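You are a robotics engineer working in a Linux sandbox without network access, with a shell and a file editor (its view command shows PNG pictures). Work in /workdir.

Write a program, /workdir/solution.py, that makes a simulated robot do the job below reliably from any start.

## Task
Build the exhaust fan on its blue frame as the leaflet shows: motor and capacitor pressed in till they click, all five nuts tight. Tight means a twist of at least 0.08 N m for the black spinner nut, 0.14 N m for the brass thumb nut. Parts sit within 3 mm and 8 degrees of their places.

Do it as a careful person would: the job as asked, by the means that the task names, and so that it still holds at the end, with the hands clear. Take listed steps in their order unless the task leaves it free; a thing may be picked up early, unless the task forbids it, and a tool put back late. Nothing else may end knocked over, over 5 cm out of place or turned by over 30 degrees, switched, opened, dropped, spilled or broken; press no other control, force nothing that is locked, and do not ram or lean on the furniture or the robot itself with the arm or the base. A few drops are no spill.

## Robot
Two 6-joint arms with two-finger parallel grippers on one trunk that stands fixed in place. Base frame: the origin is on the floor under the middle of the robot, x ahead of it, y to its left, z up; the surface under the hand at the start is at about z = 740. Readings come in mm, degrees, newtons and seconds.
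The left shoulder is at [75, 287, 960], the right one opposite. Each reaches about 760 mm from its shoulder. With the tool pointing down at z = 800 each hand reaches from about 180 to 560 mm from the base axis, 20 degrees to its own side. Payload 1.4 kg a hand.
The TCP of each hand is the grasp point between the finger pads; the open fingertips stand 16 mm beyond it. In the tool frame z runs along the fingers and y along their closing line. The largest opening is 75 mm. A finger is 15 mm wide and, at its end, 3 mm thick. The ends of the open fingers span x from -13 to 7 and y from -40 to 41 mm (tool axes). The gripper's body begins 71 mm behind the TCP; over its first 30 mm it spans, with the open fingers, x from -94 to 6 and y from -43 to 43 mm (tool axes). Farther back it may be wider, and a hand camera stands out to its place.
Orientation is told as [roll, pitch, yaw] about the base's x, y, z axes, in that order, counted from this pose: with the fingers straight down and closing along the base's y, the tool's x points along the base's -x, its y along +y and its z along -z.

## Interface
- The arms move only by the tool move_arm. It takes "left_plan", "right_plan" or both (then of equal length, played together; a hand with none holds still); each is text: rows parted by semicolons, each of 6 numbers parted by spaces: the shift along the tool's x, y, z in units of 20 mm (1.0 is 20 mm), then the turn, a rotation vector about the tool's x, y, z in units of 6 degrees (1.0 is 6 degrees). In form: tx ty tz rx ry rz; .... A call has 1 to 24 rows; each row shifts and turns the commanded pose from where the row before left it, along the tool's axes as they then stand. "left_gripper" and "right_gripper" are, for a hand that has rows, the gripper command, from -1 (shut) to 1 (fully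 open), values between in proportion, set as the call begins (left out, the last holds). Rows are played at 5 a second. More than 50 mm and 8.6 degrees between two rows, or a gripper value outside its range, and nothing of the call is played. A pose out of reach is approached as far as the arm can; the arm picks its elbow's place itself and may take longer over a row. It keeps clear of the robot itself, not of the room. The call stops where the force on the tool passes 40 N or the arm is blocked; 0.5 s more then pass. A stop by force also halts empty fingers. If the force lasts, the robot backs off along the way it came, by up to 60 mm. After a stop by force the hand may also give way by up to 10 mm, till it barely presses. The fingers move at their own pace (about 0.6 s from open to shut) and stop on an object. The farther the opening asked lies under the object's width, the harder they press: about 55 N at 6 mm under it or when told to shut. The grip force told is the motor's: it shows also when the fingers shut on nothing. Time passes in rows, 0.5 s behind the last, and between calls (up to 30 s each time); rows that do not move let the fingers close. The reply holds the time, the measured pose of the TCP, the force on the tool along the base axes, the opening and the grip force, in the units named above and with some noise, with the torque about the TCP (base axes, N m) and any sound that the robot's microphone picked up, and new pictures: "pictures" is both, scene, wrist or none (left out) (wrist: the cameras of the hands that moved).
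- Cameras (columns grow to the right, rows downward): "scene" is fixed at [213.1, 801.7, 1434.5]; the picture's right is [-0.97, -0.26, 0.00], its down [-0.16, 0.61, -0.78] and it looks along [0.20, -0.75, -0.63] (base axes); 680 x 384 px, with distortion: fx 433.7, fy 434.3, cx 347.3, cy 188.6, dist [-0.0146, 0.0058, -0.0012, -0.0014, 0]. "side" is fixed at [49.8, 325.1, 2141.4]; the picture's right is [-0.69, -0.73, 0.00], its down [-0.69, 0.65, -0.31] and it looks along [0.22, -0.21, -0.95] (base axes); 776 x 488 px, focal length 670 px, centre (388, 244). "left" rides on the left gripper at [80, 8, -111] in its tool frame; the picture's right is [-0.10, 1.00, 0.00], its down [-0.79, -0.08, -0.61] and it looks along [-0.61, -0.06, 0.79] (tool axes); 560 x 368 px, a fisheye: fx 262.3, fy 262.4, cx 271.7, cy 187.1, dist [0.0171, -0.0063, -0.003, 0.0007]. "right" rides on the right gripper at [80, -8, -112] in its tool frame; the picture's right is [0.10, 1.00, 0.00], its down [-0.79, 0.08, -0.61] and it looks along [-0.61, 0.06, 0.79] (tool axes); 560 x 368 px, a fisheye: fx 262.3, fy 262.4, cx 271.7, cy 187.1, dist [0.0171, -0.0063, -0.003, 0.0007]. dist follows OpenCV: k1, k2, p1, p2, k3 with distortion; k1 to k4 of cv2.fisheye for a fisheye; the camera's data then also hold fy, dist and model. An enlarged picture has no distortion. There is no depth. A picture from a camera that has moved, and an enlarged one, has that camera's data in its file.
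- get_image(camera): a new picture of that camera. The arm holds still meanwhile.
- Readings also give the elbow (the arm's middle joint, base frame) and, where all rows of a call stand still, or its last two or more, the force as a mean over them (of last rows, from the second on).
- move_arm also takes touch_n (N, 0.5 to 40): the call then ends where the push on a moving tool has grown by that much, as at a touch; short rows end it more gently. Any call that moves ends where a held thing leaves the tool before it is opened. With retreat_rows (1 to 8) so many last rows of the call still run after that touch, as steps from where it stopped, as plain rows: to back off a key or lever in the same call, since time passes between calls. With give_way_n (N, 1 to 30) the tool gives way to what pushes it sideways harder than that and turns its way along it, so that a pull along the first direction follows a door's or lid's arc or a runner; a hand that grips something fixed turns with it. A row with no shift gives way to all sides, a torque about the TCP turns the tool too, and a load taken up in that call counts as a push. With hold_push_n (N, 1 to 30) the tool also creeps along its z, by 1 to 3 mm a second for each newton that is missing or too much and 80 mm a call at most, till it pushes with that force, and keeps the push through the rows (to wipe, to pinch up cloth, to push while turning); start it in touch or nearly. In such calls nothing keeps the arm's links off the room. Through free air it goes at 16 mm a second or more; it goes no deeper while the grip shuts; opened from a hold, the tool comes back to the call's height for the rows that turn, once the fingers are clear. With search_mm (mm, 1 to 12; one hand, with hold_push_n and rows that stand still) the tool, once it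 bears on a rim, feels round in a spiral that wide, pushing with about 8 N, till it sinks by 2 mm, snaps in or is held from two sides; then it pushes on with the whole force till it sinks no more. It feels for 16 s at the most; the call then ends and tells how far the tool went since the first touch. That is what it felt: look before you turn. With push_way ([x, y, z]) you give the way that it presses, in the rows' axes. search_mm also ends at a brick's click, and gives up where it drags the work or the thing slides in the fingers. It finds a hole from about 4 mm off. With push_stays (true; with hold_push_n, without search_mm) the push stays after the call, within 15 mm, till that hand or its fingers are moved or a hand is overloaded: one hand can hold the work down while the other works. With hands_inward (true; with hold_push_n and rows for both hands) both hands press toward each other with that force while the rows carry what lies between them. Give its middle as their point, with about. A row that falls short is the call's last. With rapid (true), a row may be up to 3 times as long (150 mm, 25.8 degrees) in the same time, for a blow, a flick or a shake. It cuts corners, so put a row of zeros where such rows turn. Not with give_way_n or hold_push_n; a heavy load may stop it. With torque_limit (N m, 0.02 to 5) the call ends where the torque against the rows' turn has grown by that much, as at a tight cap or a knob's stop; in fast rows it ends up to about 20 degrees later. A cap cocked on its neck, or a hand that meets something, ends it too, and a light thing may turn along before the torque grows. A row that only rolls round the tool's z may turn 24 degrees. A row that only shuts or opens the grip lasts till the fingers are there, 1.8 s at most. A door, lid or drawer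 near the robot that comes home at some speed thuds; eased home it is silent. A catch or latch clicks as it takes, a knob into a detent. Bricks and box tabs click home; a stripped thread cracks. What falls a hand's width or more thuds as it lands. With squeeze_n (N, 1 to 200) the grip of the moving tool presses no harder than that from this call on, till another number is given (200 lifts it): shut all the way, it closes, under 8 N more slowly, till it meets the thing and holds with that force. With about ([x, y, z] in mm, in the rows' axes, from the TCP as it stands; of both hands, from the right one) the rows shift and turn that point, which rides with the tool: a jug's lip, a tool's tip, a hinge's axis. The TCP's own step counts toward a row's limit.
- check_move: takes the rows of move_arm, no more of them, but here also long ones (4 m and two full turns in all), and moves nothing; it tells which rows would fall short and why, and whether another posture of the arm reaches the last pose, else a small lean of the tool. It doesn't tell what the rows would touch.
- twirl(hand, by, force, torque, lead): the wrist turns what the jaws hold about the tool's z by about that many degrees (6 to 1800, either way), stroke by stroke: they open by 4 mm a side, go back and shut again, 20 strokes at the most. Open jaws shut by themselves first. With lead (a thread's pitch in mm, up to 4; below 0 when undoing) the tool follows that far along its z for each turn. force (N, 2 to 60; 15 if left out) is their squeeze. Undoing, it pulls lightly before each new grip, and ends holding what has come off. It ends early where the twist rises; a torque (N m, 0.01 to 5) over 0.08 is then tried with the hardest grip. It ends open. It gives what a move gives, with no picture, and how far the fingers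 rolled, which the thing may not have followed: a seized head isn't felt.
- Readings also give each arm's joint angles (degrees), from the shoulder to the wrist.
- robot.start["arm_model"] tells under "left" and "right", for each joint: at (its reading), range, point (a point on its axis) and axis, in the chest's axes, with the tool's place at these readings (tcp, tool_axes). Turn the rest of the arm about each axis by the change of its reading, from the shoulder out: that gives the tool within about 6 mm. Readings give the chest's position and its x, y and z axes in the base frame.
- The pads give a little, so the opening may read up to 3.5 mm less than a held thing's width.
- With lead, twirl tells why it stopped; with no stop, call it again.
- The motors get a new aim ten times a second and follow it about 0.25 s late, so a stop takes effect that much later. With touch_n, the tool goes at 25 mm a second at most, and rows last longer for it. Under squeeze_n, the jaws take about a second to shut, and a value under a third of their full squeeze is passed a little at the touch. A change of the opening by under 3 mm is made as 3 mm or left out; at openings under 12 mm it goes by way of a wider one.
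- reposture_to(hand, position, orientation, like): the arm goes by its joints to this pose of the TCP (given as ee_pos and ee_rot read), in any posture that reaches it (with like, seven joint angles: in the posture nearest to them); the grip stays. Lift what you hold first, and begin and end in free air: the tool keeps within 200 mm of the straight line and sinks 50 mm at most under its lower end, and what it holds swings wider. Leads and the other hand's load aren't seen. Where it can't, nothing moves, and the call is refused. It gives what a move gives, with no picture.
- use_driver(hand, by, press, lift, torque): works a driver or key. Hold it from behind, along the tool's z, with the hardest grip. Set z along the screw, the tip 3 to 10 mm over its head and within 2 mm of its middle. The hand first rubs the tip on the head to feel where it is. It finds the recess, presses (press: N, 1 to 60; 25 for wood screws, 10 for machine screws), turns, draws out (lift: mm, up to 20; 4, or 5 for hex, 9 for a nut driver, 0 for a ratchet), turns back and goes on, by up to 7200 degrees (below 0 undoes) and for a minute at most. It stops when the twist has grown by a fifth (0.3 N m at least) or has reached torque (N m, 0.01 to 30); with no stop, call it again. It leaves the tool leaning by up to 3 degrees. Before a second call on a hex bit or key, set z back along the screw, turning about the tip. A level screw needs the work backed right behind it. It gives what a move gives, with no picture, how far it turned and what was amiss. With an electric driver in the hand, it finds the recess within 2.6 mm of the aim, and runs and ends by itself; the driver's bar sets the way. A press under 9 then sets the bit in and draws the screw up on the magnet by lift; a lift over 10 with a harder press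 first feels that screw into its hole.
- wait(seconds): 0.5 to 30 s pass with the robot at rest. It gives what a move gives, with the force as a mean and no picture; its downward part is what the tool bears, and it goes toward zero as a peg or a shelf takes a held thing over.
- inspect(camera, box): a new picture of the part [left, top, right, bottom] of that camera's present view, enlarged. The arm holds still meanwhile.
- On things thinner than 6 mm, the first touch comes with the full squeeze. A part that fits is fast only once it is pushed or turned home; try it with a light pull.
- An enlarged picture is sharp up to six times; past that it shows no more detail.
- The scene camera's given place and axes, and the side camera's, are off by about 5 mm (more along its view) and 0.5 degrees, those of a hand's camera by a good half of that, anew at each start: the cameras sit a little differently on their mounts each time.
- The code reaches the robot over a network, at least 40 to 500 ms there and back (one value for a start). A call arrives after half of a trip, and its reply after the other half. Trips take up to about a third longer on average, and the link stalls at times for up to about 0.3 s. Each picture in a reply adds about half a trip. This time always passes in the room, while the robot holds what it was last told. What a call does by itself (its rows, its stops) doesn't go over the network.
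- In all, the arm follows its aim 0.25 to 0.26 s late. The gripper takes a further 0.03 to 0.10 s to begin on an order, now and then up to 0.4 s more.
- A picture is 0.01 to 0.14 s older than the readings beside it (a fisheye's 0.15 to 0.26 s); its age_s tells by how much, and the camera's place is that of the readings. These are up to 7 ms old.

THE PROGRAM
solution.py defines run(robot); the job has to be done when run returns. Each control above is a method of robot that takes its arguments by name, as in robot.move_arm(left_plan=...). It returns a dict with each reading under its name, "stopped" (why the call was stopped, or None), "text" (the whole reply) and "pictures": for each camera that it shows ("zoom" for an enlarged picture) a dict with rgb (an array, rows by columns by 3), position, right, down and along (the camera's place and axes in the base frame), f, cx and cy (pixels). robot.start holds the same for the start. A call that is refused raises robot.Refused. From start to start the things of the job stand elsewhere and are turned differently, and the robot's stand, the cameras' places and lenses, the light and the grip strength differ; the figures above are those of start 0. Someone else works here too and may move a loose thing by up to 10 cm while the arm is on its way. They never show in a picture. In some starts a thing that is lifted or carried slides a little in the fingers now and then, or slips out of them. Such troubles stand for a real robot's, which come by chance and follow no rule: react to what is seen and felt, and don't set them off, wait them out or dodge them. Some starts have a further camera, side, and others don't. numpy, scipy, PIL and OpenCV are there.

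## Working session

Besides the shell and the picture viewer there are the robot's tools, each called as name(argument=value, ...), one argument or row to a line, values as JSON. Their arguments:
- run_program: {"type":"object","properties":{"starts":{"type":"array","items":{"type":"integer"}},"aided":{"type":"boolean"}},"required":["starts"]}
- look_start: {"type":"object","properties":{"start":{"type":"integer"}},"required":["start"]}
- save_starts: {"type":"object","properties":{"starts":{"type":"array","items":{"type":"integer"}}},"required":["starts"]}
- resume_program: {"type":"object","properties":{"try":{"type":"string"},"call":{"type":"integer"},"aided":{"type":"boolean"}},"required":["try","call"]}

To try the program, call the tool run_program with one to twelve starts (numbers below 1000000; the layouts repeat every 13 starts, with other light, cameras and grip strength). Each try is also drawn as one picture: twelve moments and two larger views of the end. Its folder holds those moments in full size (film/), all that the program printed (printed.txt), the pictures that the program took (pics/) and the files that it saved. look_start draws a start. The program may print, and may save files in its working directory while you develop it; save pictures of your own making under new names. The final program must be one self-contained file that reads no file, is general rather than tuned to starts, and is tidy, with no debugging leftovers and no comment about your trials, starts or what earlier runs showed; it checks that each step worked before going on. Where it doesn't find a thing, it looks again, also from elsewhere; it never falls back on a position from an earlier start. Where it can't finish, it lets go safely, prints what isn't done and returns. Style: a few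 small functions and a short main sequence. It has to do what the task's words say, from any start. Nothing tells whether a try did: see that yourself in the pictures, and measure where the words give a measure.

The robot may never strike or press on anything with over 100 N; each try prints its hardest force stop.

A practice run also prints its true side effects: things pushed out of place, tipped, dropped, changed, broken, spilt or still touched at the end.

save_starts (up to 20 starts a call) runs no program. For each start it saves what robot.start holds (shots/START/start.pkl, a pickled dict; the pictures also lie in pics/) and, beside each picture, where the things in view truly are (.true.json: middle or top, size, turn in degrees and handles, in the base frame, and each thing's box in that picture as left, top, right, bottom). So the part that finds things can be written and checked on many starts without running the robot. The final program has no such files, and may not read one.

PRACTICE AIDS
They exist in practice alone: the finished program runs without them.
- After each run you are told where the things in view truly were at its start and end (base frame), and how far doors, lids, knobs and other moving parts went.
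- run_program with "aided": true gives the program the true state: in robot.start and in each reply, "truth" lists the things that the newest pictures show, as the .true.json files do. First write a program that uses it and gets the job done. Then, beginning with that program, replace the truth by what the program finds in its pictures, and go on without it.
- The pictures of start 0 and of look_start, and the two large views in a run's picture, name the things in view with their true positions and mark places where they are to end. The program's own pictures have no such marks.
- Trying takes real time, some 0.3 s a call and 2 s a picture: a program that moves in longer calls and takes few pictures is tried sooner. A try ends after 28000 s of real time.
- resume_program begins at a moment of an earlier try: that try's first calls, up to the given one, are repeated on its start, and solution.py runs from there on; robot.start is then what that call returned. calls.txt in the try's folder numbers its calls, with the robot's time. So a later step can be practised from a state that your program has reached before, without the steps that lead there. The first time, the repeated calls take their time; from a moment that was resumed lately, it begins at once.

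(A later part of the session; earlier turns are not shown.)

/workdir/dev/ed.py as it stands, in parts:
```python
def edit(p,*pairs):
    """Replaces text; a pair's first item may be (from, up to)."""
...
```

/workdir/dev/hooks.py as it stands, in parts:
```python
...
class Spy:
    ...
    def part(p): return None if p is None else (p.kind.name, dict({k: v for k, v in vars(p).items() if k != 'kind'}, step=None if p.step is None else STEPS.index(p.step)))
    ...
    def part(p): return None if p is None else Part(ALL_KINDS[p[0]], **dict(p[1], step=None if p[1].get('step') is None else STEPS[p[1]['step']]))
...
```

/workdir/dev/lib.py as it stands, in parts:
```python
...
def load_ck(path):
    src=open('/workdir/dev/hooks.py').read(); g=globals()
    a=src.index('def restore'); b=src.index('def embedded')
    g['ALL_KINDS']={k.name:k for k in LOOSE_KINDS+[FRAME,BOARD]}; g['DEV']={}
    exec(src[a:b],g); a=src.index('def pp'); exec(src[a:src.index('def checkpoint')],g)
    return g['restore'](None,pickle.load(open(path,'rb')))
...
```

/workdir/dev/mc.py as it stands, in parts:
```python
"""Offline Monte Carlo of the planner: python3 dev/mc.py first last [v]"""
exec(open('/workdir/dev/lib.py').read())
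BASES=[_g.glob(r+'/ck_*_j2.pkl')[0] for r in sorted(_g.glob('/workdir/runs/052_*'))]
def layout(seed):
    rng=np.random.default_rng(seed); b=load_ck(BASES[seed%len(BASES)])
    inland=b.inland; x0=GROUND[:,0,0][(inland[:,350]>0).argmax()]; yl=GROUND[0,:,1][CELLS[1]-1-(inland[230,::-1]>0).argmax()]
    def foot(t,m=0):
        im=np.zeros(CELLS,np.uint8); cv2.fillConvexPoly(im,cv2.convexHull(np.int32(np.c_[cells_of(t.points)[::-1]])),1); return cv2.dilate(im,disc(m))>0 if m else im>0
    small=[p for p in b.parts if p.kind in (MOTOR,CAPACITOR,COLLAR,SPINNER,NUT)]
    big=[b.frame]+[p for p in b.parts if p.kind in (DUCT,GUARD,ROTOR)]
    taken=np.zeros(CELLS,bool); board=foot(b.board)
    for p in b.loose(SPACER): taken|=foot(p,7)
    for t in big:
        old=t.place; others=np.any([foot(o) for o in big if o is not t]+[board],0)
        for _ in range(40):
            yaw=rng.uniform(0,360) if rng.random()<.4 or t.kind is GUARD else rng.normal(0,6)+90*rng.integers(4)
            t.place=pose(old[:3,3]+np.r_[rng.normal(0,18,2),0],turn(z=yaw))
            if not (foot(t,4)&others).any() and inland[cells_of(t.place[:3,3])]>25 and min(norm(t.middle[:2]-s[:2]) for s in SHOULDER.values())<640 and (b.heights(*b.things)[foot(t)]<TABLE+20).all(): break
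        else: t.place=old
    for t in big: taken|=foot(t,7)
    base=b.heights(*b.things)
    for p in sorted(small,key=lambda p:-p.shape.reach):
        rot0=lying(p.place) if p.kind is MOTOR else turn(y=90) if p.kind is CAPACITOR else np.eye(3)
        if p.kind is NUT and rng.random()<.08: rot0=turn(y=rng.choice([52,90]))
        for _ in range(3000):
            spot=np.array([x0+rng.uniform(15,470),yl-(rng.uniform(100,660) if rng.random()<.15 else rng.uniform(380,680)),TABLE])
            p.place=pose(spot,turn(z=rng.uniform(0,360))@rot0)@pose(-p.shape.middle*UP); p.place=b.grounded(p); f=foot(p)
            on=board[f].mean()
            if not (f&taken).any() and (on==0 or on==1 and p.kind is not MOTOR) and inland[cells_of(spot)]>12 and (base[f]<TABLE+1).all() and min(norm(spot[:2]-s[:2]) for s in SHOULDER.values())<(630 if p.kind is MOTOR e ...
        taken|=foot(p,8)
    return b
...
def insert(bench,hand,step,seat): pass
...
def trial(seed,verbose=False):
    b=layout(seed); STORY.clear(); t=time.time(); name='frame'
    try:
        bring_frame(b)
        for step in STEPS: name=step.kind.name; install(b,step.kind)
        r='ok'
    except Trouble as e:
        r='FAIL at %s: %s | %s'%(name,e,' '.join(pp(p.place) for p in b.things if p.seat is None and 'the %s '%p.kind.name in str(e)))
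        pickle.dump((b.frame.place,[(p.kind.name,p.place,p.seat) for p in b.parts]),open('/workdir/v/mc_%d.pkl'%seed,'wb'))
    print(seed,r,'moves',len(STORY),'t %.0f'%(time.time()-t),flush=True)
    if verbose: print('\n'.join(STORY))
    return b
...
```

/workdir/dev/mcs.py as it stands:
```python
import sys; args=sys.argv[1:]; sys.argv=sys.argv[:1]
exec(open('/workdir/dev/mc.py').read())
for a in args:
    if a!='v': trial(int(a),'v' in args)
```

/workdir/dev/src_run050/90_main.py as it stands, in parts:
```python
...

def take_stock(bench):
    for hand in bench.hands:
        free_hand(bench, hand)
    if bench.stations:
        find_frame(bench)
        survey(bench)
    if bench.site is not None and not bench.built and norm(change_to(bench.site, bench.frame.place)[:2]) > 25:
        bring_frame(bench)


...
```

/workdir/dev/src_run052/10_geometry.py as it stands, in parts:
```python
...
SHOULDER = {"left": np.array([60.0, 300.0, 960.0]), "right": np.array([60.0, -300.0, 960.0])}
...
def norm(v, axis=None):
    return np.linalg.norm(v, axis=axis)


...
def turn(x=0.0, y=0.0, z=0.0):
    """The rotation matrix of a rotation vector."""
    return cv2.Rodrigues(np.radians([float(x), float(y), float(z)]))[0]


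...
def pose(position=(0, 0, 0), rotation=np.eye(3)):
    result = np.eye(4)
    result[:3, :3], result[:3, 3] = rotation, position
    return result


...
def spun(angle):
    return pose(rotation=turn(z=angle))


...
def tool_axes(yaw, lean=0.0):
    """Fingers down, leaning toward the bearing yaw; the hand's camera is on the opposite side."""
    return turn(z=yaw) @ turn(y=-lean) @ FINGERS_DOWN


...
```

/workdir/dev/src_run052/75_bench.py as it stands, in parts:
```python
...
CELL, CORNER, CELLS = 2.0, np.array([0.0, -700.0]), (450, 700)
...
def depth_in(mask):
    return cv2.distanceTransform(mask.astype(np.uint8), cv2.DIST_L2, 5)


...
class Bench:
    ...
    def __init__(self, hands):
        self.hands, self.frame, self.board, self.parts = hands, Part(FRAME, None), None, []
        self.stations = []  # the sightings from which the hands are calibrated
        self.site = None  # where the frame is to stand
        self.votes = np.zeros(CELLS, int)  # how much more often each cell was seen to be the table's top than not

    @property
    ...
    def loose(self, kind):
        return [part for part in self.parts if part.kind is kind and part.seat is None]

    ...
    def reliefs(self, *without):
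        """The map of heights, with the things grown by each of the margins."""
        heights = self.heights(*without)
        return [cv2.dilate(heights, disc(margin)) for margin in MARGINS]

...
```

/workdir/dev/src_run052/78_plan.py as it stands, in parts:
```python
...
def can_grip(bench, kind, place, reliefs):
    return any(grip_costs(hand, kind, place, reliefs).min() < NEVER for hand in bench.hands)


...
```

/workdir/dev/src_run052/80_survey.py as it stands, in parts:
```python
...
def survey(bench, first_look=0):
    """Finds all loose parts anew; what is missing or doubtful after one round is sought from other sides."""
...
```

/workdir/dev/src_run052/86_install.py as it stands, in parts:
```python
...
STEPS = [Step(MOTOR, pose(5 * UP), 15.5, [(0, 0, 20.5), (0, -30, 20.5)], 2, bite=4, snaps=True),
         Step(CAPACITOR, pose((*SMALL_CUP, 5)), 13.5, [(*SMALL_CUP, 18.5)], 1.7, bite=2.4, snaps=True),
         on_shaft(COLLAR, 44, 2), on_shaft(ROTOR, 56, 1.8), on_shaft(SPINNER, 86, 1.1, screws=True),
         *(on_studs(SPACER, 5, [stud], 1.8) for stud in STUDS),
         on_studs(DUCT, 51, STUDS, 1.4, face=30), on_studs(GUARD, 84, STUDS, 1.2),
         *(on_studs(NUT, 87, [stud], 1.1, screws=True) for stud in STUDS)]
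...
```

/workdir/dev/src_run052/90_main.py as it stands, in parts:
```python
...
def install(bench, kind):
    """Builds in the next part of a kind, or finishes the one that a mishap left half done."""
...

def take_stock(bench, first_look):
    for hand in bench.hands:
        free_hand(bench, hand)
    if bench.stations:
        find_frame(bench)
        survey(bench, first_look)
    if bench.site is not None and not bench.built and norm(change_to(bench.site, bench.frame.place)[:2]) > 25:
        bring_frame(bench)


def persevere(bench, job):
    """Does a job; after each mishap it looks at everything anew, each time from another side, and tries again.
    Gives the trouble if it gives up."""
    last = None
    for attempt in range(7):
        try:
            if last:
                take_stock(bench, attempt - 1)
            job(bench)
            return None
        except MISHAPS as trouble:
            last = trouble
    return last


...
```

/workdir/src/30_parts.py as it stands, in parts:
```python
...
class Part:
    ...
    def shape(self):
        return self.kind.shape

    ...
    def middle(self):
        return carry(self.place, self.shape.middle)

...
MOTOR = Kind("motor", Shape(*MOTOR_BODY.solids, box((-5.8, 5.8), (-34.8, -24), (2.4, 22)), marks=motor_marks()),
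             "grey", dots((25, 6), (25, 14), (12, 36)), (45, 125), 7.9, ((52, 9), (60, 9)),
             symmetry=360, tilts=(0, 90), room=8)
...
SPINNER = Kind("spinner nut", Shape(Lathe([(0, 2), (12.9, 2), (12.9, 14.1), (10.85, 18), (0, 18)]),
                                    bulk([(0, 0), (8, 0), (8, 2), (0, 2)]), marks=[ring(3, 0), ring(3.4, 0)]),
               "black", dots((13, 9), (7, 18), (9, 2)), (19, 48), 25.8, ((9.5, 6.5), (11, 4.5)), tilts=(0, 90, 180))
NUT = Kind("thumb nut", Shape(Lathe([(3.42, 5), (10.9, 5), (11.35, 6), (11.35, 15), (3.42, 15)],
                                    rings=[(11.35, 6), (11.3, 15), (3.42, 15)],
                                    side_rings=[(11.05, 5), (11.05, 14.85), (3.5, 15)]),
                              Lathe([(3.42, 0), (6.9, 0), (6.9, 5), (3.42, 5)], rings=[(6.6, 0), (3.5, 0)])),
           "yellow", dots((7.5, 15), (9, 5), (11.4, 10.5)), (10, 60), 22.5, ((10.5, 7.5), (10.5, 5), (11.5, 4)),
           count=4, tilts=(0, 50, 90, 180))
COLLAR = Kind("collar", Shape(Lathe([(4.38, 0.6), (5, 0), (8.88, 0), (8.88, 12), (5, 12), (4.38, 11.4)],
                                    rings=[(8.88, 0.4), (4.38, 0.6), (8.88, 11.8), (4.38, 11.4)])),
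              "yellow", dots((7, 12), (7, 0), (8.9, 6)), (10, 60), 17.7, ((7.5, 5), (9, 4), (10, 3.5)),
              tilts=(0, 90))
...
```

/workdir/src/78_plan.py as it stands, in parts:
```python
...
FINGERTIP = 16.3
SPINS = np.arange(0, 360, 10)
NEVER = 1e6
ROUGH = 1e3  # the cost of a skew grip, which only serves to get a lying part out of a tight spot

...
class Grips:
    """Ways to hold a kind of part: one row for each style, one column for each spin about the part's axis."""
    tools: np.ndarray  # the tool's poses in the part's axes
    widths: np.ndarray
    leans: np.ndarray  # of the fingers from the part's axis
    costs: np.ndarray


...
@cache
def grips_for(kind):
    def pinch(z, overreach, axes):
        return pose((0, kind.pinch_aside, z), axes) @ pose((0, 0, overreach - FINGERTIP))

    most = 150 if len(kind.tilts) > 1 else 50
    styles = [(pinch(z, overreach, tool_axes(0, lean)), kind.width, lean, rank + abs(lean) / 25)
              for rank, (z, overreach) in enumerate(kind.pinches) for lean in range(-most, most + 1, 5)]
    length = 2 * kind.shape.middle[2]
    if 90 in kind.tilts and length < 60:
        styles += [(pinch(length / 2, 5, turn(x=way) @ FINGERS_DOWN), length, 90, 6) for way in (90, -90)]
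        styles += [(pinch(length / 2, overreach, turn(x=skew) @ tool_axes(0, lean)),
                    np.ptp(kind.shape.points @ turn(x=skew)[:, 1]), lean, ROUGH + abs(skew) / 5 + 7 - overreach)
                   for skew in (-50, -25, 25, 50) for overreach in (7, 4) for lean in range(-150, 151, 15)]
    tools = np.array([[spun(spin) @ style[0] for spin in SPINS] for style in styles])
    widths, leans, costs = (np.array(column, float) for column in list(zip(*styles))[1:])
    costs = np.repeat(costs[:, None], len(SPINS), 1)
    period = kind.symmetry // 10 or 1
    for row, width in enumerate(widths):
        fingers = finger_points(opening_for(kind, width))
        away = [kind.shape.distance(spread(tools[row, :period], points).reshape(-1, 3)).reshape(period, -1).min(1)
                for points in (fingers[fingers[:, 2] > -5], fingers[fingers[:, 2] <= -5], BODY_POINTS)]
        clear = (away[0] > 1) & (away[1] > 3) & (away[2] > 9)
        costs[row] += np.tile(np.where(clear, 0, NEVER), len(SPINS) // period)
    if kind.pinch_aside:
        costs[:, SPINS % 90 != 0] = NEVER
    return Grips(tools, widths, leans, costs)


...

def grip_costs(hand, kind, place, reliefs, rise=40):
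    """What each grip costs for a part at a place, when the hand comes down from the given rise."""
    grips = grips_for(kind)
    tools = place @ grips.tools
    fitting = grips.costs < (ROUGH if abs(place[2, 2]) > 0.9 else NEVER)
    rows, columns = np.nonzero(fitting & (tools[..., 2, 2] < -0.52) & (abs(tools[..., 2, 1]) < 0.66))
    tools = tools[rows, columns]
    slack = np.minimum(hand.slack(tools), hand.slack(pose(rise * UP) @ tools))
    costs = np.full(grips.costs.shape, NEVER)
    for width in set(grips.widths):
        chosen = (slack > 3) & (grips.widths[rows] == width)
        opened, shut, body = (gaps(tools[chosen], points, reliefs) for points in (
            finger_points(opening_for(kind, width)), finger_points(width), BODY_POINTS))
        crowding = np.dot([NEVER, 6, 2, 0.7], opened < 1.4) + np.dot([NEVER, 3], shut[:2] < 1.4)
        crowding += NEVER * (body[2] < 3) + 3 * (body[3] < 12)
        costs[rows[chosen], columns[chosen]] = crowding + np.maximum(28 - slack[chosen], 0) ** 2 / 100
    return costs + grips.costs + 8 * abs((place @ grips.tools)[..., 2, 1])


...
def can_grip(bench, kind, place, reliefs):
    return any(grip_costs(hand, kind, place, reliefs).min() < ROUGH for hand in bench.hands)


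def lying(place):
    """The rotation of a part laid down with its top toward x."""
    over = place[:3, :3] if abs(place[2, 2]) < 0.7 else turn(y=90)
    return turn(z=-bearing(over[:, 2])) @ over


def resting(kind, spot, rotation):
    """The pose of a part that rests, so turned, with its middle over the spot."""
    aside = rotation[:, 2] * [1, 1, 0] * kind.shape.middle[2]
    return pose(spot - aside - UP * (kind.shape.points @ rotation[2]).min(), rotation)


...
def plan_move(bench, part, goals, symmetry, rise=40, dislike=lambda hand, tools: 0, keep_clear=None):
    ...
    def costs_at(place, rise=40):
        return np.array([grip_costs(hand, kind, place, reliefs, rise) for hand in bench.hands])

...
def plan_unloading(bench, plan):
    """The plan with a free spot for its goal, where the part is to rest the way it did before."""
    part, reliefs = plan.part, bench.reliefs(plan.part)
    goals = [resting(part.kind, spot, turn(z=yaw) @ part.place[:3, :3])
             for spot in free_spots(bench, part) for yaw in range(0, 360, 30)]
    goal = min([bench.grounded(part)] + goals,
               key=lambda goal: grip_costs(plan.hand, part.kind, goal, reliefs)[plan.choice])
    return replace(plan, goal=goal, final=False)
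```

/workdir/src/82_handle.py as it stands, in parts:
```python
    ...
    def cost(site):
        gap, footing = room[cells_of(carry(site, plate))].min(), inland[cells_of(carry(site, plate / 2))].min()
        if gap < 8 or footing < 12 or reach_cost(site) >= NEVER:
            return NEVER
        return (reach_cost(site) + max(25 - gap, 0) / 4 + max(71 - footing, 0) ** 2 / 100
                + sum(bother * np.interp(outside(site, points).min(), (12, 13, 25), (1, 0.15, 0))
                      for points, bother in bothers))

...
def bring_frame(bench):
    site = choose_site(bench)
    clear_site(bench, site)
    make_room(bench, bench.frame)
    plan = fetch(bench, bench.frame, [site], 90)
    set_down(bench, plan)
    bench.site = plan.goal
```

```bash
cd /workdir && python3 - <<'E'
import sys; sys.path.insert(0,'/workdir/dev'); from ed import edit
edit('src/78_plan.py',
('def grip_costs(hand, kind, place, reliefs, rise=40):','def grip_costs(hand, kind, place, reliefs, rise=40, rough=False):'),
('(ROUGH if abs(place[2, 2]) > 0.9 else NEVER)','(NEVER if rough and abs(place[2, 2]) < 0.9 else ROUGH)'),
('reliefs).min() < ROUGH for hand in bench.hands)','reliefs).min() < NEVER for hand in bench.hands)'),
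('grip_costs(hand, kind, place, reliefs, rise) for hand','grip_costs(hand, kind, place, reliefs, rise, bench.mishaps > 1) for hand'),
('grip_costs(plan.hand, part.kind, goal, reliefs)[plan.choice]','grip_costs(plan.hand, part.kind, goal, reliefs, rough=plan.rough)[plan.choice]'),
('# the cost of a skew grip, which only serves to get a lying part out of a tight spot','# the cost of a skew grip: the last resort for getting a lying part out of a tight spot'))
edit('src/75_bench.py',('''        self.site = None  # where the frame is to stand
''','''        self.site = None  # where the frame is to stand
        self.mishaps = 0  # in the job at hand
'''))
edit('src/90_main.py',
('def take_stock(bench, first_look):','def take_stock(bench):'),
('survey(bench, first_look)','survey(bench, bench.mishaps - 1)'),
('''    for attempt in range(7):
        try:
            if last:
                take_stock(bench, attempt - 1)
''','''    for mishaps in range(7):
        bench.mishaps = mishaps
        try:
            if last:
                take_stock(bench)
'''))
edit('dev/mc.py',('''        bring_frame(b)
        for step in STEPS: name=step.kind.name; install(b,step.kind)
        r='ok'
''','''        r='ok'
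        for name,job in [('frame',bring_frame)]+[(s.kind.name,partial(install,kind=s.kind)) for s in STEPS]:
            b.mishaps=0
            try: job(b)
            except Trouble: b.mishaps=2; r+=' rough-'+name; job(b)
'''),
("        for _ in range(3000):\n","        edge=p.kind is NUT and rot0[2,2]<.9 and rng.random()<.7; rim=depth_in(~board)*CELL\n        for _ in range(3000):\n"),
("if not (f&taken).any() and","if (not edge or rim[f].min()<8) and not (f&taken).any() and"))
E
export OMP_NUM_THREADS=1 OPENBLAS_NUM_THREADS=1
nohup python3 dev/mc.py 100 160 > v/mc_a.txt 2>&1 &
nohup python3 dev/mc.py 160 220 > v/mc_b.txt 2>&1 &
sleep 5; cat src/86_install.py src/88_screw.py
```

```text
# ---------------------------------------------------------------- building parts in

@dataclass(eq=False)
class Step:
    kind: Kind
    seat: np.ndarray  # the part's pose in the frame's axes
    entry: float  # how far above its seat the part meets the rim or the tips that guide it
    guides: list  # where that happens, in the frame's axes
    leeway: float  # how far aside it still finds its way in
    bite: float = 3  # how far past the rim or the tips it has to be for all of it, a key included, to be guided
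    snaps: bool = False
    screws: bool = False

    @property
    def stall(self):
        """How far above its seat a light push leaves the part."""
        return self.entry - LEAD_IN if self.screws else 4 * self.snaps


def on_shaft(kind, z, leeway, **rest):
    return Step(kind, pose(z * UP), SHAFT_TOP - z, [(0, 0, SHAFT_TOP)], leeway, **rest)


def on_studs(kind, z, studs, leeway, face=0.0, **rest):
    tips = [(*stud, STUD_TOP) for stud in studs]
    return Step(kind, pose((*np.mean(studs, 0), z)), STUD_TOP - z - face, tips, leeway, **rest)


STEPS = [Step(MOTOR, pose(5 * UP), 15.5, [(0, 0, 20.5), (0, -30, 20.5)], 2, bite=4, snaps=True),
         Step(CAPACITOR, pose((*SMALL_CUP, 5)), 13.5, [(*SMALL_CUP, 18.5)], 1.7, bite=2.4, snaps=True),
         on_shaft(COLLAR, 44, 2), on_shaft(ROTOR, 56, 1.8), on_shaft(SPINNER, 86, 1.1, screws=True),
         *(on_studs(SPACER, 5, [stud], 1.8) for stud in STUDS),
         on_studs(DUCT, 51, STUDS, 1.4, face=30), on_studs(GUARD, 84, STUDS, 1.2),
         *(on_studs(NUT, 87, [stud], 1.1, screws=True) for stud in STUDS)]
LEAD_IN = 5.0  # how far a nut drops over the tip of its thread
WIND_UP = np.array([0.5, 0, 0, 0, -1.1, 1.4])  # the joints that a descent hardly moves start it from this far aside
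TRIALS = [(0, 0, 0), (0, 0, 0), (1, 0, 0), (-1, 0, 0), (0, 1, 0.5), (0, -1, -0.5), (0, 0, 0), (0, 0, 0.7), (0, 0, -0.7),
          (1.8, 0, 0), (-1.8, 0, 0), (0, 0, 0)]  # aside from where the camera sees the place: along x, along y, about z


def over_seat(bench, hand, seat, height):
    """The tool pose that has the held part so high above its seat."""
    return bench.frame.place @ raised(seat, height) @ inverse(hand.load.held)


def height_over(bench, hand, seat):
    hand.check_load()
    return (inverse(bench.frame.place @ seat) @ hand.tool @ hand.load.held)[2, 3]


def refit(kind, guess, views, reach, swing, doubt):
    """Fits a big upright thing that may have been shifted by reach and turned by swing."""
    def slid(place, reach, swing, step):
        guesses = [place @ spun(yaw) for yaw in np.arange(-swing, swing + 0.1, step)]
        return slide(kind.shape, guesses, views[0], reach, kind.colour, kind.paint)

    best = fit(kind.shape, guess, views, doubt, 12)
    for coarse in slid(guess, reach, swing, 3)[:4] if best[1] < 0.65 else []:
        for fine in slid(coarse, 6 + reach / 10, min(swing, 4.5), 1.5)[:2]:
            rough = fit(kind.shape, fine, views, 2 * np.array(doubt), 14)[0]
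            best = max(best, fit(kind.shape, rough, views, doubt, 8), key=lambda result: result[1])
    return best


def follow_frame(bench, hand, views, reach=10, swing=9):
    """Notes the frame's pose; once the duct hides most of it, by way of the duct. Tells how well it showed."""
    def unhide(*things):
        for view in views:
            view.blockers = hand.view_blockers() + bench.blockers(*things)

    frame, spinner, duct = bench.frame, bench.built_in(SPINNER), bench.built_in(DUCT)
    kind, doubt = FRAME_WITH_SPINNER if spinner else FRAME, [4, 4, 2, 0.5, 0.5, 3]
    if duct:
        unhide(frame, duct)
        place, share = refit(DUCT, duct.place, views, reach, swing, doubt)
        bench.put(frame, place @ inverse(duct.seat) if share > 0.4 else frame.place)
        unhide(frame)
        place = fit(FRAME.shape, frame.place, views, [1.5, 1.5, 0.15, 0.05, 0.05, 0.7], 9)[0]
    else:
        unhide(frame, spinner)
        if len(views[0].edges_of(FRAME.shape, frame.place)) < 90:  # too little of it shows to tell height and turn
            doubt, swing = [3, 3, 0.4, 0.15, 0.15, 0.25], 0
        place, share = refit(kind, frame.place, views, reach, swing, doubt)
    if share < 0.4:
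        raise Trouble("the frame is not where it was")
    bench.put(frame, place)
    return share


def sight_work(bench, hand, step):
    """Looks at the held part and its place together, and notes the poses of both."""
    hand.check_load()
    whole = hand.zoom(bench.frame.points[::5])
    close = hand.zoom(np.vstack([load_points(hand), around(carry(bench.frame.place, step.guides), 6)]))
    sight_load(hand, close)
    if angle_between(hand.load.held[:3, 2], inverse(hand.plan.grip)[:3, 2]) > 9:
        raise Trouble("the %s has swung in the fingers" % step.kind.name)
    follow_frame(bench, hand, [whole, close])


def run_in(hand, tool, height, trail):
    """Comes steadily down to the pose from a height above it. Every joint is made to slide the same way each time,
    so that it trails its aim by about the same angle."""
    path = np.array([hand.joints(raised(tool, up)) for up in np.linspace(height, 0, int(height / 2.2) + 1)])
    path = np.vstack([path[0], path]) + trail
    path[:3] += np.outer([1, 1, 0.4], WIND_UP)
    hand.play(path)
    hand.check_load()


def rehearse(hand, tool, trails):
    """Runs in to a pose in free air, and adds to the list by how much the joints trailed."""
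    trail = np.mean(trails[-4:], 0) if trails else joints_for(hand.side, hand.aim) - hand.angles
    run_in(hand, tool, 8, trail)
    trails.append(trail + hand.joints(tool) - hand.angles)


def veered(hand, start):
    """Whether a push has taken the hand aside, as it does when the part tips over on a rim."""
    return norm(change_to(hand.tool, start)[:2]) > 5.5


def lower(bench, hand, step, seat):
    """Lowers the held part along its guides. Tells if it went in as far as a light push takes it."""
    start = hand.tool
    for _ in range(3):
        if not step.stall + 2 < height_over(bench, hand, seat) < step.entry - step.bite:
            break
        hand.shift((step.stall - 2.5 - height_over(bench, hand, seat)) * UP, 5, touch_n=13)
    return height_over(bench, hand, seat) < step.stall + 2 and not veered(hand, start)


def insert(bench, hand, step, seat):
    """Puts the held part onto its guides; after a miss it looks again and aims a little aside."""
    def at(gap):
        return over_seat(bench, hand, seat, step.entry + gap)

    if step.kind.pinch_aside:  # the part is so wide that it has to be held aside for a sight of the frame
        travel(hand, hover(hand, at(30) @ pose(hand.load.held[:3, 3] * [0, 1.4, 0])))
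        follow_frame(bench, hand, [hand.zoom(bench.frame.points[::5])])
    travel(hand, at(28))
    sight_work(bench, hand, step)
    trails, drift = [], np.zeros(3)
    rehearse(hand, at(13), trails)
    for x, y, z in TRIALS:
        rehearse(hand, at(13), trails)
        sight_work(bench, hand, step)
        aside = np.r_[hand.tool[:2, :2] @ (x, y), 0, 0, 0, z * (len(step.guides) > 1)] * step.leeway
        aim, idle = moved(at(-6.5) @ hand.load.held, aside), hand.force[2]
        run_in(hand, moved(aim, -drift) @ inverse(hand.load.held), 22, np.mean(trails[-4:], 0))
        free = hand.force[2] < idle + 5.5  # only then is it the arm's own fault if the part has stopped short
        drift = np.clip(drift + 0.5 * change_to(hand.tool @ hand.load.held, aim)[:3] * [1, 1, free], -3, [3, 3, 5])
        if lower(bench, hand, step, seat):
            return
        hand.shift((step.entry + 13 - height_over(bench, hand, seat) - hand.strain[2]) * UP, 6)
    raise Trouble("the %s does not go in" % step.kind.name)


def press_home(bench, hand, seat):
    """Presses in small steps till the part clicks, and one step more."""
    part, start = hand.load, hand.tool
    for _ in range(12):
        clicked = part.clicked
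        if hand.force[2] > 34 or hand.shift(-3 * UP, 4) or clicked:
            break
    if not part.clicked and (height_over(bench, hand, seat) > -1 or veered(hand, start)):
        part.seat = part.step = None
        raise Trouble("the %s did not click home" % part.kind.name)
    part.rise = 0


# ---------------------------------------------------------------- screwing a nut down

ROLL = 110  # a stroke runs from this angle before the middle of the wrist's roll to as far beyond
SNUG, TIGHT, FIRM = 0.15, 0.32, 0.25  # N m: the rise that ends a stroke; readings that show a nut to be tight
THREAD_TURNS, PITCH = 6, 1.0
NUT_IN_FINGERS = pose((0, 0, FINGERTIP + 5.5), FINGERS_DOWN)


def mid_roll(hand, place):
    """The nut's pose, spun to where the wrist that holds it is at the middle of its roll."""
    for _ in range(3):
        place = place @ spun(hand.joints(place @ inverse(hand.load.held))[5])
    return place


def rolled(hand, middle):
    return -bearing((inverse(middle) @ hand.tool @ hand.load.held)[:, 0])


def roll_pose(hand, middle, angle):
    return middle @ spun(-angle) @ inverse(hand.load.held)


def sweep(hand, middle, start, end, speed, **options):
    """Sets the grip and rolls about the nut's axis, by speed degrees a row."""
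    angles = np.linspace(start, end, int(abs(end - start) / speed) + 2)
    path = np.array([hand.joints(roll_pose(hand, middle, angle)) for angle in angles])
    rows = path[1:] + FRICTION_TRAIL * np.tanh(np.diff(path, axis=0) / 0.1)
    return hand.play([joints_for(hand.side, hand.aim), *rows], rapid=True, **options)


def swing_back(hand, place):
    """Opens the fingers and takes them back to the start of a stroke, centred on the nut. Gives the roll's middle."""
    hand.load.held = NUT_IN_FINGERS
    middle = mid_roll(hand, place)
    sweep(hand, middle, rolled(hand, middle), -ROLL, 20, opening=hand.load.kind.width + 17)
    aim = hand.aim
    hand.settle(roll_pose(hand, middle, rolled(hand, middle)), 2.5, 2)
    hand.aim = aim  # the correction then stays in the strokes that follow
    return middle


def proves_tight(hand, middle):
    """Turns on in small steps while the twist is watched; at worst the frame turns along."""
    for angle in range(-ROLL, 20 - ROLL, 4):
        sweep(hand, raised(middle, -2), angle, angle + 4, 2.1, opening=0)
        hand.check_load()
        if hand.twist > TIGHT:
            return True
    return hand.twist > FIRM


def screw_down(bench, hand, seat):
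    """Turns the held nut till it is tight. While it runs freely, it leads the frame gently back to its site."""
    foot = pose((*(hand.tool @ hand.load.held)[:2, 3], (bench.frame.place @ seat)[2, 3]))
    strayed = ((bench.frame.place - bench.site) @ seat)[:2, 3]
    to_go, snug = 360 * min(hand.load.rise / PITCH, THREAD_TURNS), False
    middle = mid_roll(hand, raised(foot, to_go * PITCH / 360))
    for _ in range(20):
        if snug and proves_tight(hand, middle):
            return
        start, free = rolled(hand, middle), to_go > 600
        snug = sweep(hand, middle, start, ROLL, 16 if free else 7, opening=0, torque_limit=SNUG)
        hand.check_load()
        hand.settle(roll_pose(hand, middle, rolled(hand, middle)), 7, 2)  # a stroke may drag the frame along
        to_go -= rolled(hand, middle) - start
        hand.load.rise = max(to_go, 0) * PITCH / 360
        if free and norm(strayed) > 3:
            foot[:2, 3] -= 1.5 * unit(strayed)
            strayed -= 1.5 * unit(strayed)
        middle = swing_back(hand, raised(foot, hand.load.rise))
    raise Trouble("the %s does not get tight" % hand.load.kind.name)
```

```bash
cd /workdir && python3 dev/layouts.py scene && python3 -c "
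import cv2; i=cv2.imread('v/m.png'); cv2.imwrite('v/m.png',cv2.resize(i,None,fx=.8,fy=.8,interpolation=cv2.INTER_AREA))"; cat src/70_calibrate.py src/60_travel.py
```

```text
# ---------------------------------------------------------------- calibration

CALIBRATION_LOOKS = [(300, 0, 0), (280, 55, 10), (380, 0, 25), (290, -55, 10), (270, 0, 35), (400, -25, 0)]
SEARCH_SPOTS = [(480, 80, TABLE), (420, -120, TABLE), (400, 250, TABLE)]
ERROR_SIZES = np.array([1, 1, 1.5, 5, 2, 3, 2, 2, 2, 0.4, 0.4, 0.4])


def find_mount(hand):
    """Finds where the camera sits on the hand, from the outline of the fingers."""
    tool = hand.tool
    view = hand.zoom(carry(tool, [(7, -hand.opening / 2 - 14, -20), (7, hand.opening / 2 + 14, -20), (0, 0, 30)]))
    view.camera, view.blockers = hand.mount, []
    outline = finger_outline(hand.opening)
    doubt = [6, 6, 6, 0.02, 0.02, 0.02]
    guesses = [pose(unit(hand.mount[:3, 3]) * depth) for depth in (-8, -4, 0, 4, 8)]
    fits = [fit(outline, pose(), [view], doubt, 8, start) for start in slide(outline, guesses, view, 14, "any")]
    fingers, share = max(fits, key=lambda result: result[1])
    if share > 0.6:
        hand.mount = inverse(fingers) @ hand.mount
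    return share > 0.6


def sight_frame(hand, near, yaws, reach):
    """The frame's pose in the camera's axes, found while the arm's errors are still unknown."""
    view = hand.zoom(near + [(x, y, 40) for x in (-85 - reach, 85 + reach) for y in (-85 - reach, 85 + reach)])
    starts = slide(FRAME.shape, [pose(near, turn(z=yaw)) for yaw in yaws], view, reach + 15)[:6]
    doubt = [40, 40, 40, 8, 8, 10]
    rough = max((fit(FRAME.shape, start, [view], doubt, 16) for start in starts), key=lambda result: result[1])[0]
    place, share = max((fit(FRAME.shape, rough @ spun(90 * k), [view], doubt, 8) for k in range(4)),
                       key=lambda result: result[1])
    return inverse(view.camera) @ place if share > 0.6 else None


def blue_spot(hand):
    """The middle of the largest blue patch on the table that the camera shows."""
    view = hand.wide_view()
    for pixels in blobs(view.colours["blue"]):
        points = ground_points(view, pixels, TABLE + 5)
        middle = (np.percentile(points, 3, 0) + np.percentile(points, 97, 0)) / 2
        if 200 < middle[0] < 800 and abs(middle[1]) < 450 and 70 < np.ptp(points[:, :2], axis=0).min() < 320:
            return middle - 5 * UP
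    return None


def solve_errors(hands, stations):
    """Finds the arms' errors that make the sightings of each station agree on one frame lying flat there.
    Gives the frame's last pose, and by how much the sightings of that miss it."""
    def places(station):
        return [hand.camera_at(hand.corrected(angles)) @ seen for hand, angles, seen in station]

    def misses(values):
        for k, hand in enumerate(hands):
            hand.errors = values[12 * k:12 * k + 12]
        flats = [pose((x, y, TABLE), turn(z=yaw)) for x, y, yaw in values[24:].reshape(-1, 3)]
        changes = [change_to(place, flat) for station, flat in zip(stations, flats) for place in places(station)]
        return flats[-1], np.array(changes) / [1, 1, 1, 0.25, 0.25, 0.25]

    firsts = [places(station)[0] for station in stations]
    start = np.concatenate([hand.errors for hand in hands] + [[*p[:2, 3], bearing(p[:, 0])] for p in firsts])
    best = least_squares(lambda v: np.r_[misses(v)[1].ravel(), v[:24] / np.tile(ERROR_SIZES, 2)], start,
                         loss="soft_l1", f_scale=2).x
    frame, left_over = misses(best)
    return frame, norm(left_over[-len(stations[-1]):], 1).max()


def calibrate(bench):
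    """Looks at the frame from several sides with each hand, to learn the errors of its joints and camera."""
    hands, frame, station = bench.hands, bench.frame.place, []
    for hand, other in (hands, hands[::-1]):
        park(other)
        mounted, own = False, 0
        for attempt in range(14):
            distance, twist, slant = CALIBRATION_LOOKS[attempt % len(CALIBRATION_LOOKS)]
            lost = frame is None or (attempt > 1 and not own)
            look(hand, SEARCH_SPOTS[attempt % 3] if lost else frame[:3, 3], distance + (0 if own else 70), twist, slant)
            mounted = mounted or find_mount(hand)
            seen = sight_frame(hand, frame[:3, 3], [bearing(frame[:, 0])], 15) if own else None
            if seen is None:
                spot = blue_spot(hand)
                seen = None if spot is None else sight_frame(hand, spot, range(0, 90, 6), 25)
            if seen is None or not mounted:
                continue
            station, own = station + [(hand, hand.angles, seen)], own + 1
            frame, miss = solve_errors(hands, bench.stations + [station])
            if miss > 10:  # the frame has been moved: only the newest sighting still holds
                station, own = station[-1:], 1
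                frame, _ = solve_errors(hands, bench.stations + [station])
            if own == len(CALIBRATION_LOOKS):
                break
        if own < 3:
            raise Trouble("the frame was not found")
    bench.stations.append(station)
    bench.put(bench.frame, frame)


# ---------------------------------------------------------------- getting about

CLEAR_HEIGHT = TABLE + 145


def within_reach(hand, tool):
    inward = unit((SHOULDER[hand.side] - tool[:3, 3]) * [1, 1, 0])
    for _ in range(40):
        if hand.joints(tool)[2] > JOINT_LOW[2] + 3:
            break
        tool = moved(tool, 4 * inward)
    return tool


def hover(hand, tool):
    """The pose lifted till the hand and its load pass over everything."""
    points = hand_corners(tool, FULLY_OPEN)
    if hand.load:
        points = np.vstack([points, carry(tool @ hand.load.held, hand.load.shape.points)])
    return within_reach(hand, raised(tool, max(0, CLEAR_HEIGHT - points[:, 2].min())))


def route(hand, tool):
    """The joint angles of a way up, across above everything, and down to the pose."""
    start, end = hover(hand, hand.goal), hover(hand, tool)
    across = [hover(hand, hand.corrected(joints)) for joints in hand.swung(start, end, 34)]
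    path = hand.straight(hand.goal, start, 25)
    for before, after in zip([start] + across, across):
        path += hand.swung(before, after, 48)
    if norm(change_to(tool, end)) > 1:
        path += path[-1:] + hand.straight(end, tool, 25)
    return path


def travel(hand, tool, **options):
    """Goes to the pose; where the arm can't go on, it first steps toward the middle of its reach."""
    if norm(hand.strain[:3]) > 28 or norm(hand.strain[3:]) > 8:
        hand.aim = hand.reading
    for _ in range(4):
        try:
            stopped = hand.play(route(hand, tool), **options)
        except OutOfReach:
            outward = (hand.tool[:3, 3] - SHOULDER[hand.side]) * [1, 1, 0]
            hand.shift(30 * np.sign(340 - norm(outward)) * unit(outward) + 10 * UP)
            continue
        if stopped:
            raise Trouble("the %s arm was stopped on its way: %s" % (hand.side, stopped))
        return
    raise Trouble("the %s arm finds no way" % hand.side)


def park(hand):
    outward = 1 if hand.side == "left" else -1
    aside = pose(SHOULDER[hand.side] + [190, 130 * outward, 30], tool_axes(35 * outward))
    if norm(change_to(aside, hand.goal)) > 20:
        travel(hand, aside)


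def look_pose(hand, point, distance, twist=0.0, slant=0.0):
    """A pose in free air from which the camera sees the point just beyond the fingertips, as steeply as it can."""
    toward = bearing(point - SHOULDER[hand.side])
    for further, lean, share in itertools.product((0, 50, 100, 200), np.arange(slant - 10, 56, 5), (1, 0.5, 0)):
        axes = tool_axes(toward, lean) @ turn(z=twist * share)
        target = hand.mount[:3, 3] * [1, 0, 1] + (distance + further) * turn(y=-17)[:, 2]
        tool = pose(point - axes @ target, axes)
        if hand.slack(tool) > 6 and hand_corners(tool, FULLY_OPEN)[:, 2].min() > CLEAR_HEIGHT - 1:
            return tool
    raise Trouble("the %s camera has no view of %s" % (hand.side, point.round()))


def look(hand, point, distance, twist=0.0, slant=0.0):
    travel(hand, look_pose(hand, np.asarray(point, float), distance, twist, slant), opening=FULLY_OPEN)
```

View /workdir/v/m.png

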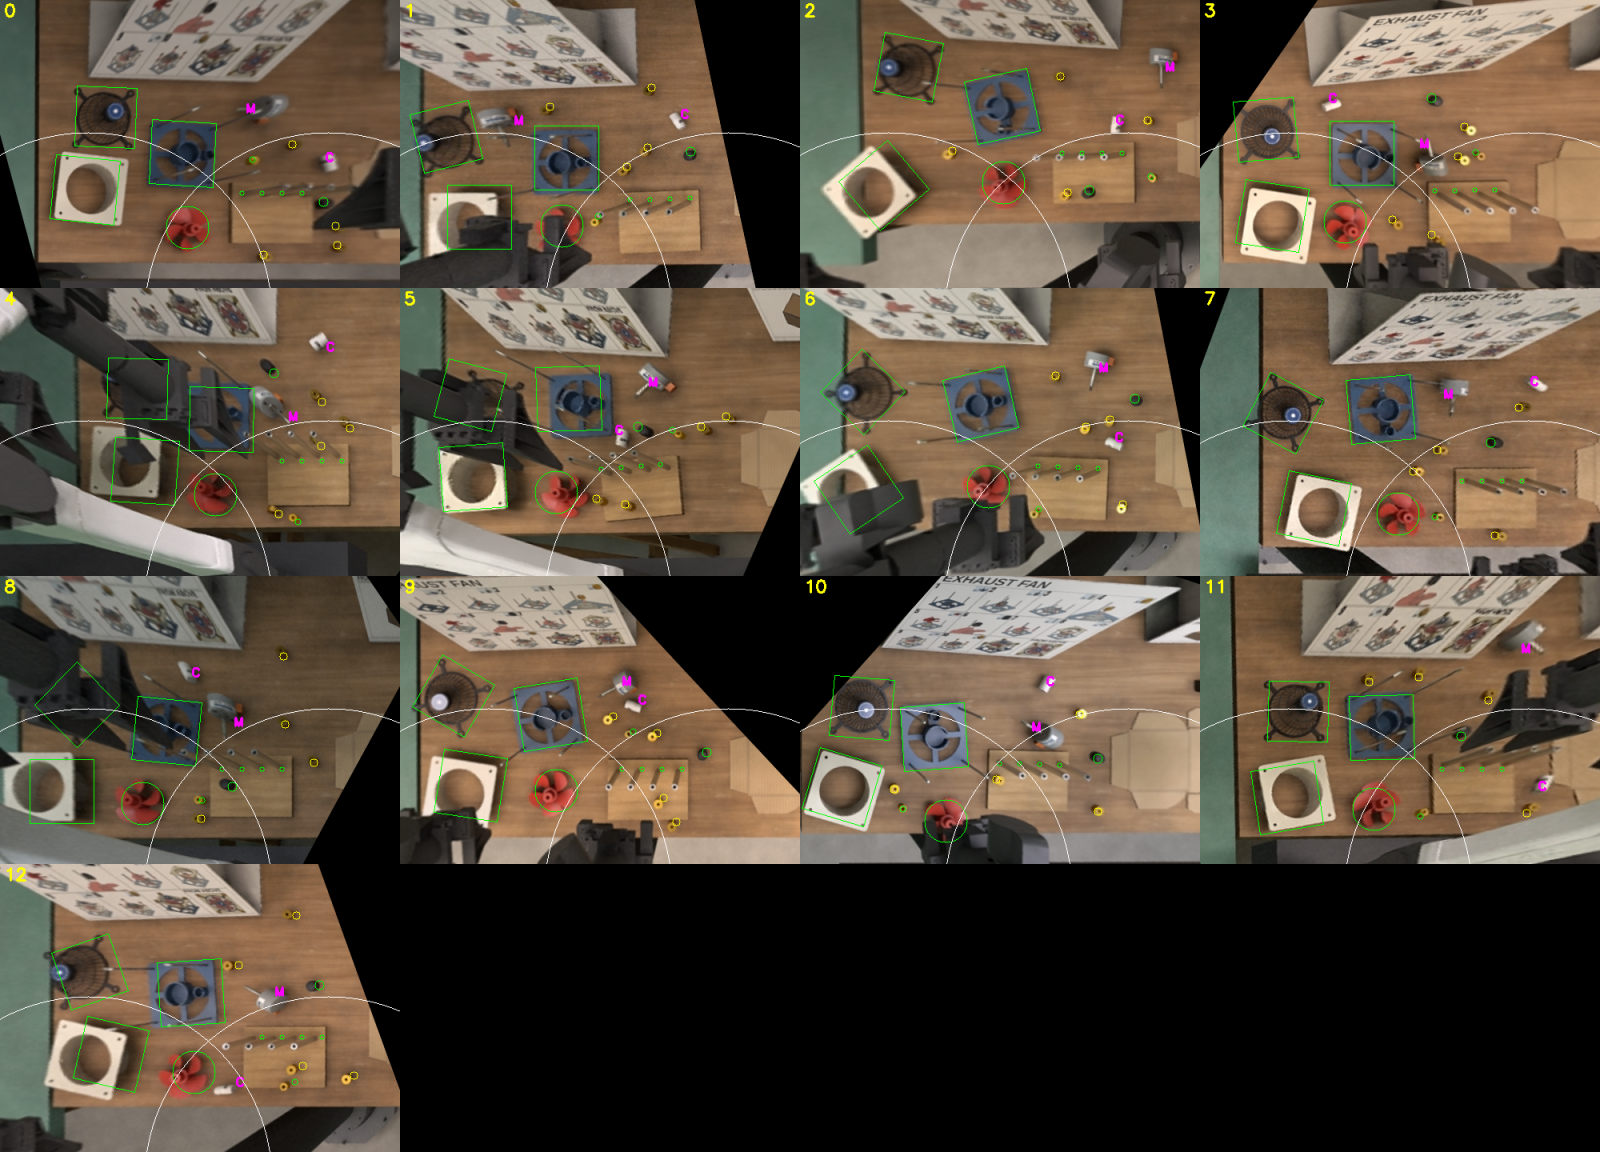

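```bash
cd /workdir && export OMP_NUM_THREADS=1 OPENBLAS_NUM_THREADS=1 && cat > dev/t61.py <<'E'
exec(open('/workdir/dev/lib.py').read())
b=load_ck('/workdir/runs/052_start852843/ck_95_j2.pkl')
m=b.loose(MOTOR)[0]; b.parts=[]; b.votes[:]=5; R=b.reliefs(); h=b.hands[1]
print(SHOULDER)
for x in (560,600,640,660,680,700,720,740,760):
  row=[]
  for yaw in range(0,360,10):
    pl=resting(MOTOR,np.array([x,-300,740.]),turn(z=yaw)@lying(m.place))
    c=grip_costs(h,MOTOR,pl,R,rough=True).min(); row.append('.' if c<ROUGH else 'r' if c<NEVER else 'X')
  print(x,''.join(row))
for kind in (NUT,COLLAR,SPINNER):
  print(kind.name,[x for x in range(690,790,5) if grip_costs(h,kind,pose((x,-300,740.)),R).min()<NEVER][-1:])
import json
for s in range(13):
    T={}
    for f in _g.glob(f'/workdir/shots/{s}/pics/*.true.json'):
        for t in json.load(open(f))['things']: T[(t['name'],tuple(t['centre']))]=t
    print(s,[(n.split()[-1][:5],int(min(norm(np.array(c[:2])-q[:2]) for q in SHOULDER.values()))) for n,c in T if min(norm(np.array(c[:2])-q[:2]) for q in SHOULDER.values())>570])
E
python3 dev/t61.py; cat v/mc_a.txt v/mc_b.txt | grep -v " ok moves"
```

```text
{'left': array([ 60., 300., 960.]), 'right': array([  60., -300.,  960.])}
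560 ....................................
600 ....................................
640 ....................................
660 X...................................
680 XX.................................X
700 XXX...............................XX
720 XXXX.............................XXX
740 XXXXXXXXXXX...............XXX..XXXXX
760 XXXXXXXXXXXX.............XXXXXXXXXXX
thumb nut [750]
collar [750]
spinner nut [750]
0 []
1 [('nut', 602)]
2 [('frame', 596), ('guard', 624), ('motor', 620), ('nut', 622)]
3 [('nut', 595)]
4 [('capac', 634), ('nut', 593)]
5 [('motor', 581)]
6 [('motor', 586), ('nut', 599)]
7 []
8 [('capac', 597), ('nut', 599)]
9 [('motor', 581)]
10 []
11 [('motor', 599), ('nut', 602)]
12 [('nut', 581), ('nut', 666)]
```

```bash
cd /workdir && export OMP_NUM_THREADS=1 OPENBLAS_NUM_THREADS=1 && grep -n "leans" src/*.py; python3 - <<'E'
import sys; sys.path.insert(0,'/workdir/dev'); from ed import edit
edit('src/78_plan.py',
('    leans: np.ndarray  # of the fingers from the part\'s axis\n',''),
(('@cache\ndef grips_for','    costs = np.repeat'),'''def grip_styles(kind):
    """For each way to hold a kind of part: the tool's pose in the part's axes, the width and the cost."""
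    def pinch(z, overreach, lean, skew=0):
        return pose((0, kind.pinch_aside, z), turn(x=skew) @ tool_axes(0, lean)) @ pose((0, 0, overreach - FINGERTIP))

    most, length = 150 if len(kind.tilts) > 1 else 50, 2 * kind.shape.middle[2]
    for (rank, (z, overreach)), lean in itertools.product(enumerate(kind.pinches), range(-most, most + 1, 5)):
        yield pinch(z, overreach, lean), kind.width, rank + abs(lean) / 25
    if 90 in kind.tilts and length < 60:
        for skew in (90, -90):
            yield pinch(length / 2, 5, 0, skew), length, 6
        for skew, overreach, lean in itertools.product((-50, -25, 25, 50), (7, 4), range(-150, 151, 15)):
            width = np.ptp(kind.shape.points @ turn(x=skew)[:, 1])
            yield pinch(length / 2, overreach, lean, skew), width, ROUGH + abs(skew) / 5 + 7 - overreach
    if kind is MOTOR:  # by its body, where the shaft is out of reach
        for lean in range(-150, 151, 5):
            yield pinch(22, 6, lean), 50, ROUGH


@cache
def grips_for(kind):
    poses, widths, costs = (np.array(column, float) for column in zip(*grip_styles(kind)))
    tools = np.array([[spun(spin) @ tool for spin in SPINS] for tool in poses])
'''),
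('Grips(tools, widths, leans, costs)','Grips(tools, widths, costs)'),
('# the cost of a skew grip: the last resort for getting a lying part out of a tight spot','# the cost of a makeshift grip: the last resort for getting a lying part out of a tight spot'))
E
python3 dev/t61.py | head -10;  cat v/mc_a.txt v/mc_b.txt | wc -l; cat v/mc_a.txt v/mc_b.txt | grep -v " ok moves"
```

```text
src/75_bench.py:66:        """A map of how high the things stand. Where the table ends at the back, the leaflet leans."""
src/78_plan.py:16:    leans: np.ndarray  # of the fingers from the part's axis
src/78_plan.py:80:    widths, leans, costs = (np.array(column, float) for column in list(zip(*styles))[1:])
src/78_plan.py:91:    return Grips(tools, widths, leans, costs)
{'left': array([ 60., 300., 960.]), 'right': array([  60., -300.,  960.])}
560 ....................................
600 ....................................
640 ....................................
660 r...................................
680 rr.................................r
700 rrr...............................rr
720 rrrr.............................rrr
740 rrrrXXXXXXX...............XXX..rrrrr
760 rrrXXXXXXXXX.............XXXXXXrrrrr
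10
```

```bash
cd /workdir; sleep 570; cat v/mc_a.txt v/mc_b.txt | wc -l; cat v/mc_a.txt v/mc_b.txt | grep -v " ok moves"
```

```text
45
```

```bash
cd /workdir && sleep 575; cat v/mc_a.txt v/mc_b.txt | wc -l; cat v/mc_a.txt v/mc_b.txt | grep -v " ok moves"
```

```text
77
128 ok rough-capacitor moves 23 t 34
180 ok rough-capacitor moves 25 t 58
186 ok rough-capacitor moves 28 t 47
```

```bash
cd /workdir && sleep 575; cat v/mc_a.txt v/mc_b.txt | wc -l; cat v/mc_a.txt v/mc_b.txt | grep -v " ok moves"
```

```text
117
128 ok rough-capacitor moves 23 t 34
180 ok rough-capacitor moves 25 t 58
186 ok rough-capacitor moves 28 t 47
201 FAIL at motor: no grip takes the motor to its place | [633.2 -219.2 765.1|t90.4 b1 y90.8] moves 6 t 8
```

```bash
cd /workdir; pgrep -af mc.py; cat v/mc_a.txt v/mc_b.txt | wc -l; cat v/mc_a.txt v/mc_b.txt | grep -v " ok moves"; export OMP_NUM_THREADS=1 OPENBLAS_NUM_THREADS=1; python3 dev/mcs.py 201 v | cut -c1-150 | head -12
```

```text
120
128 ok rough-capacitor moves 23 t 34
180 ok rough-capacitor moves 25 t 58
186 ok rough-capacitor moves 28 t 47
201 FAIL at motor: no grip takes the motor to its place | [633.2 -219.2 765.1|t90.4 b1 y90.8] moves 6 t 8
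201 ok rough-motor moves 27 t 33
rotor r F [360.0 -36.1 740.4|t0.0 b0 y-179.6]->[620.0 -346.0 740.0|t0.0 b0 y-150.0]
thumb nut r F [384.5 -125.2 740.0|t0.0 b0 y-145.3]->[568.0 -212.0 740.0|t0.0 b0 y-80.0]
frame r F [518.7 -19.3 740.0|t0.0 b0 y88.3]->[350.0 -20.0 740.0|t0.0 b0 y90.0]
rotor r F [620.0 -346.0 740.0|t0.0 b0 y-150.0]->[522.0 -66.0 740.0|t0.0 b0 y-170.0]
thumb nut r F [568.0 -212.0 740.0|t0.0 b0 y-80.0]->[474.0 -230.0 740.0|t0.0 b0 y-90.0]
thumb nut r F [657.0 -102.1 740.0|t0.0 b0 y-155.4]->[288.0 -130.0 740.0|t0.0 b0 y-70.0]
motor r v [633.2 -219.2 765.1|t90.4 b1 y90.8]->[520.0 22.0 765.1|t90.4 b90 y179.4]
motor l v [520.0 22.0 765.1|t90.4 b90 y179.4]->[520.0 68.0 740.0|t0.0 b0 y60.0]
motor l F [520.0 68.0 740.0|t0.0 b0 y60.0]->[350.0 -20.0 745.0|t0.0 b0 y90.0]
capacitor r v [475.5 -303.7 750.2|t90.0 b74 y73.8]->[502.0 -300.0 750.2|t90.0 b-90 y-90.0]
capacitor r v [502.0 -300.0 750.2|t90.0 b-90 y-90.0]->[502.0 -320.0 740.0|t0.0 b0 y60.0]
```

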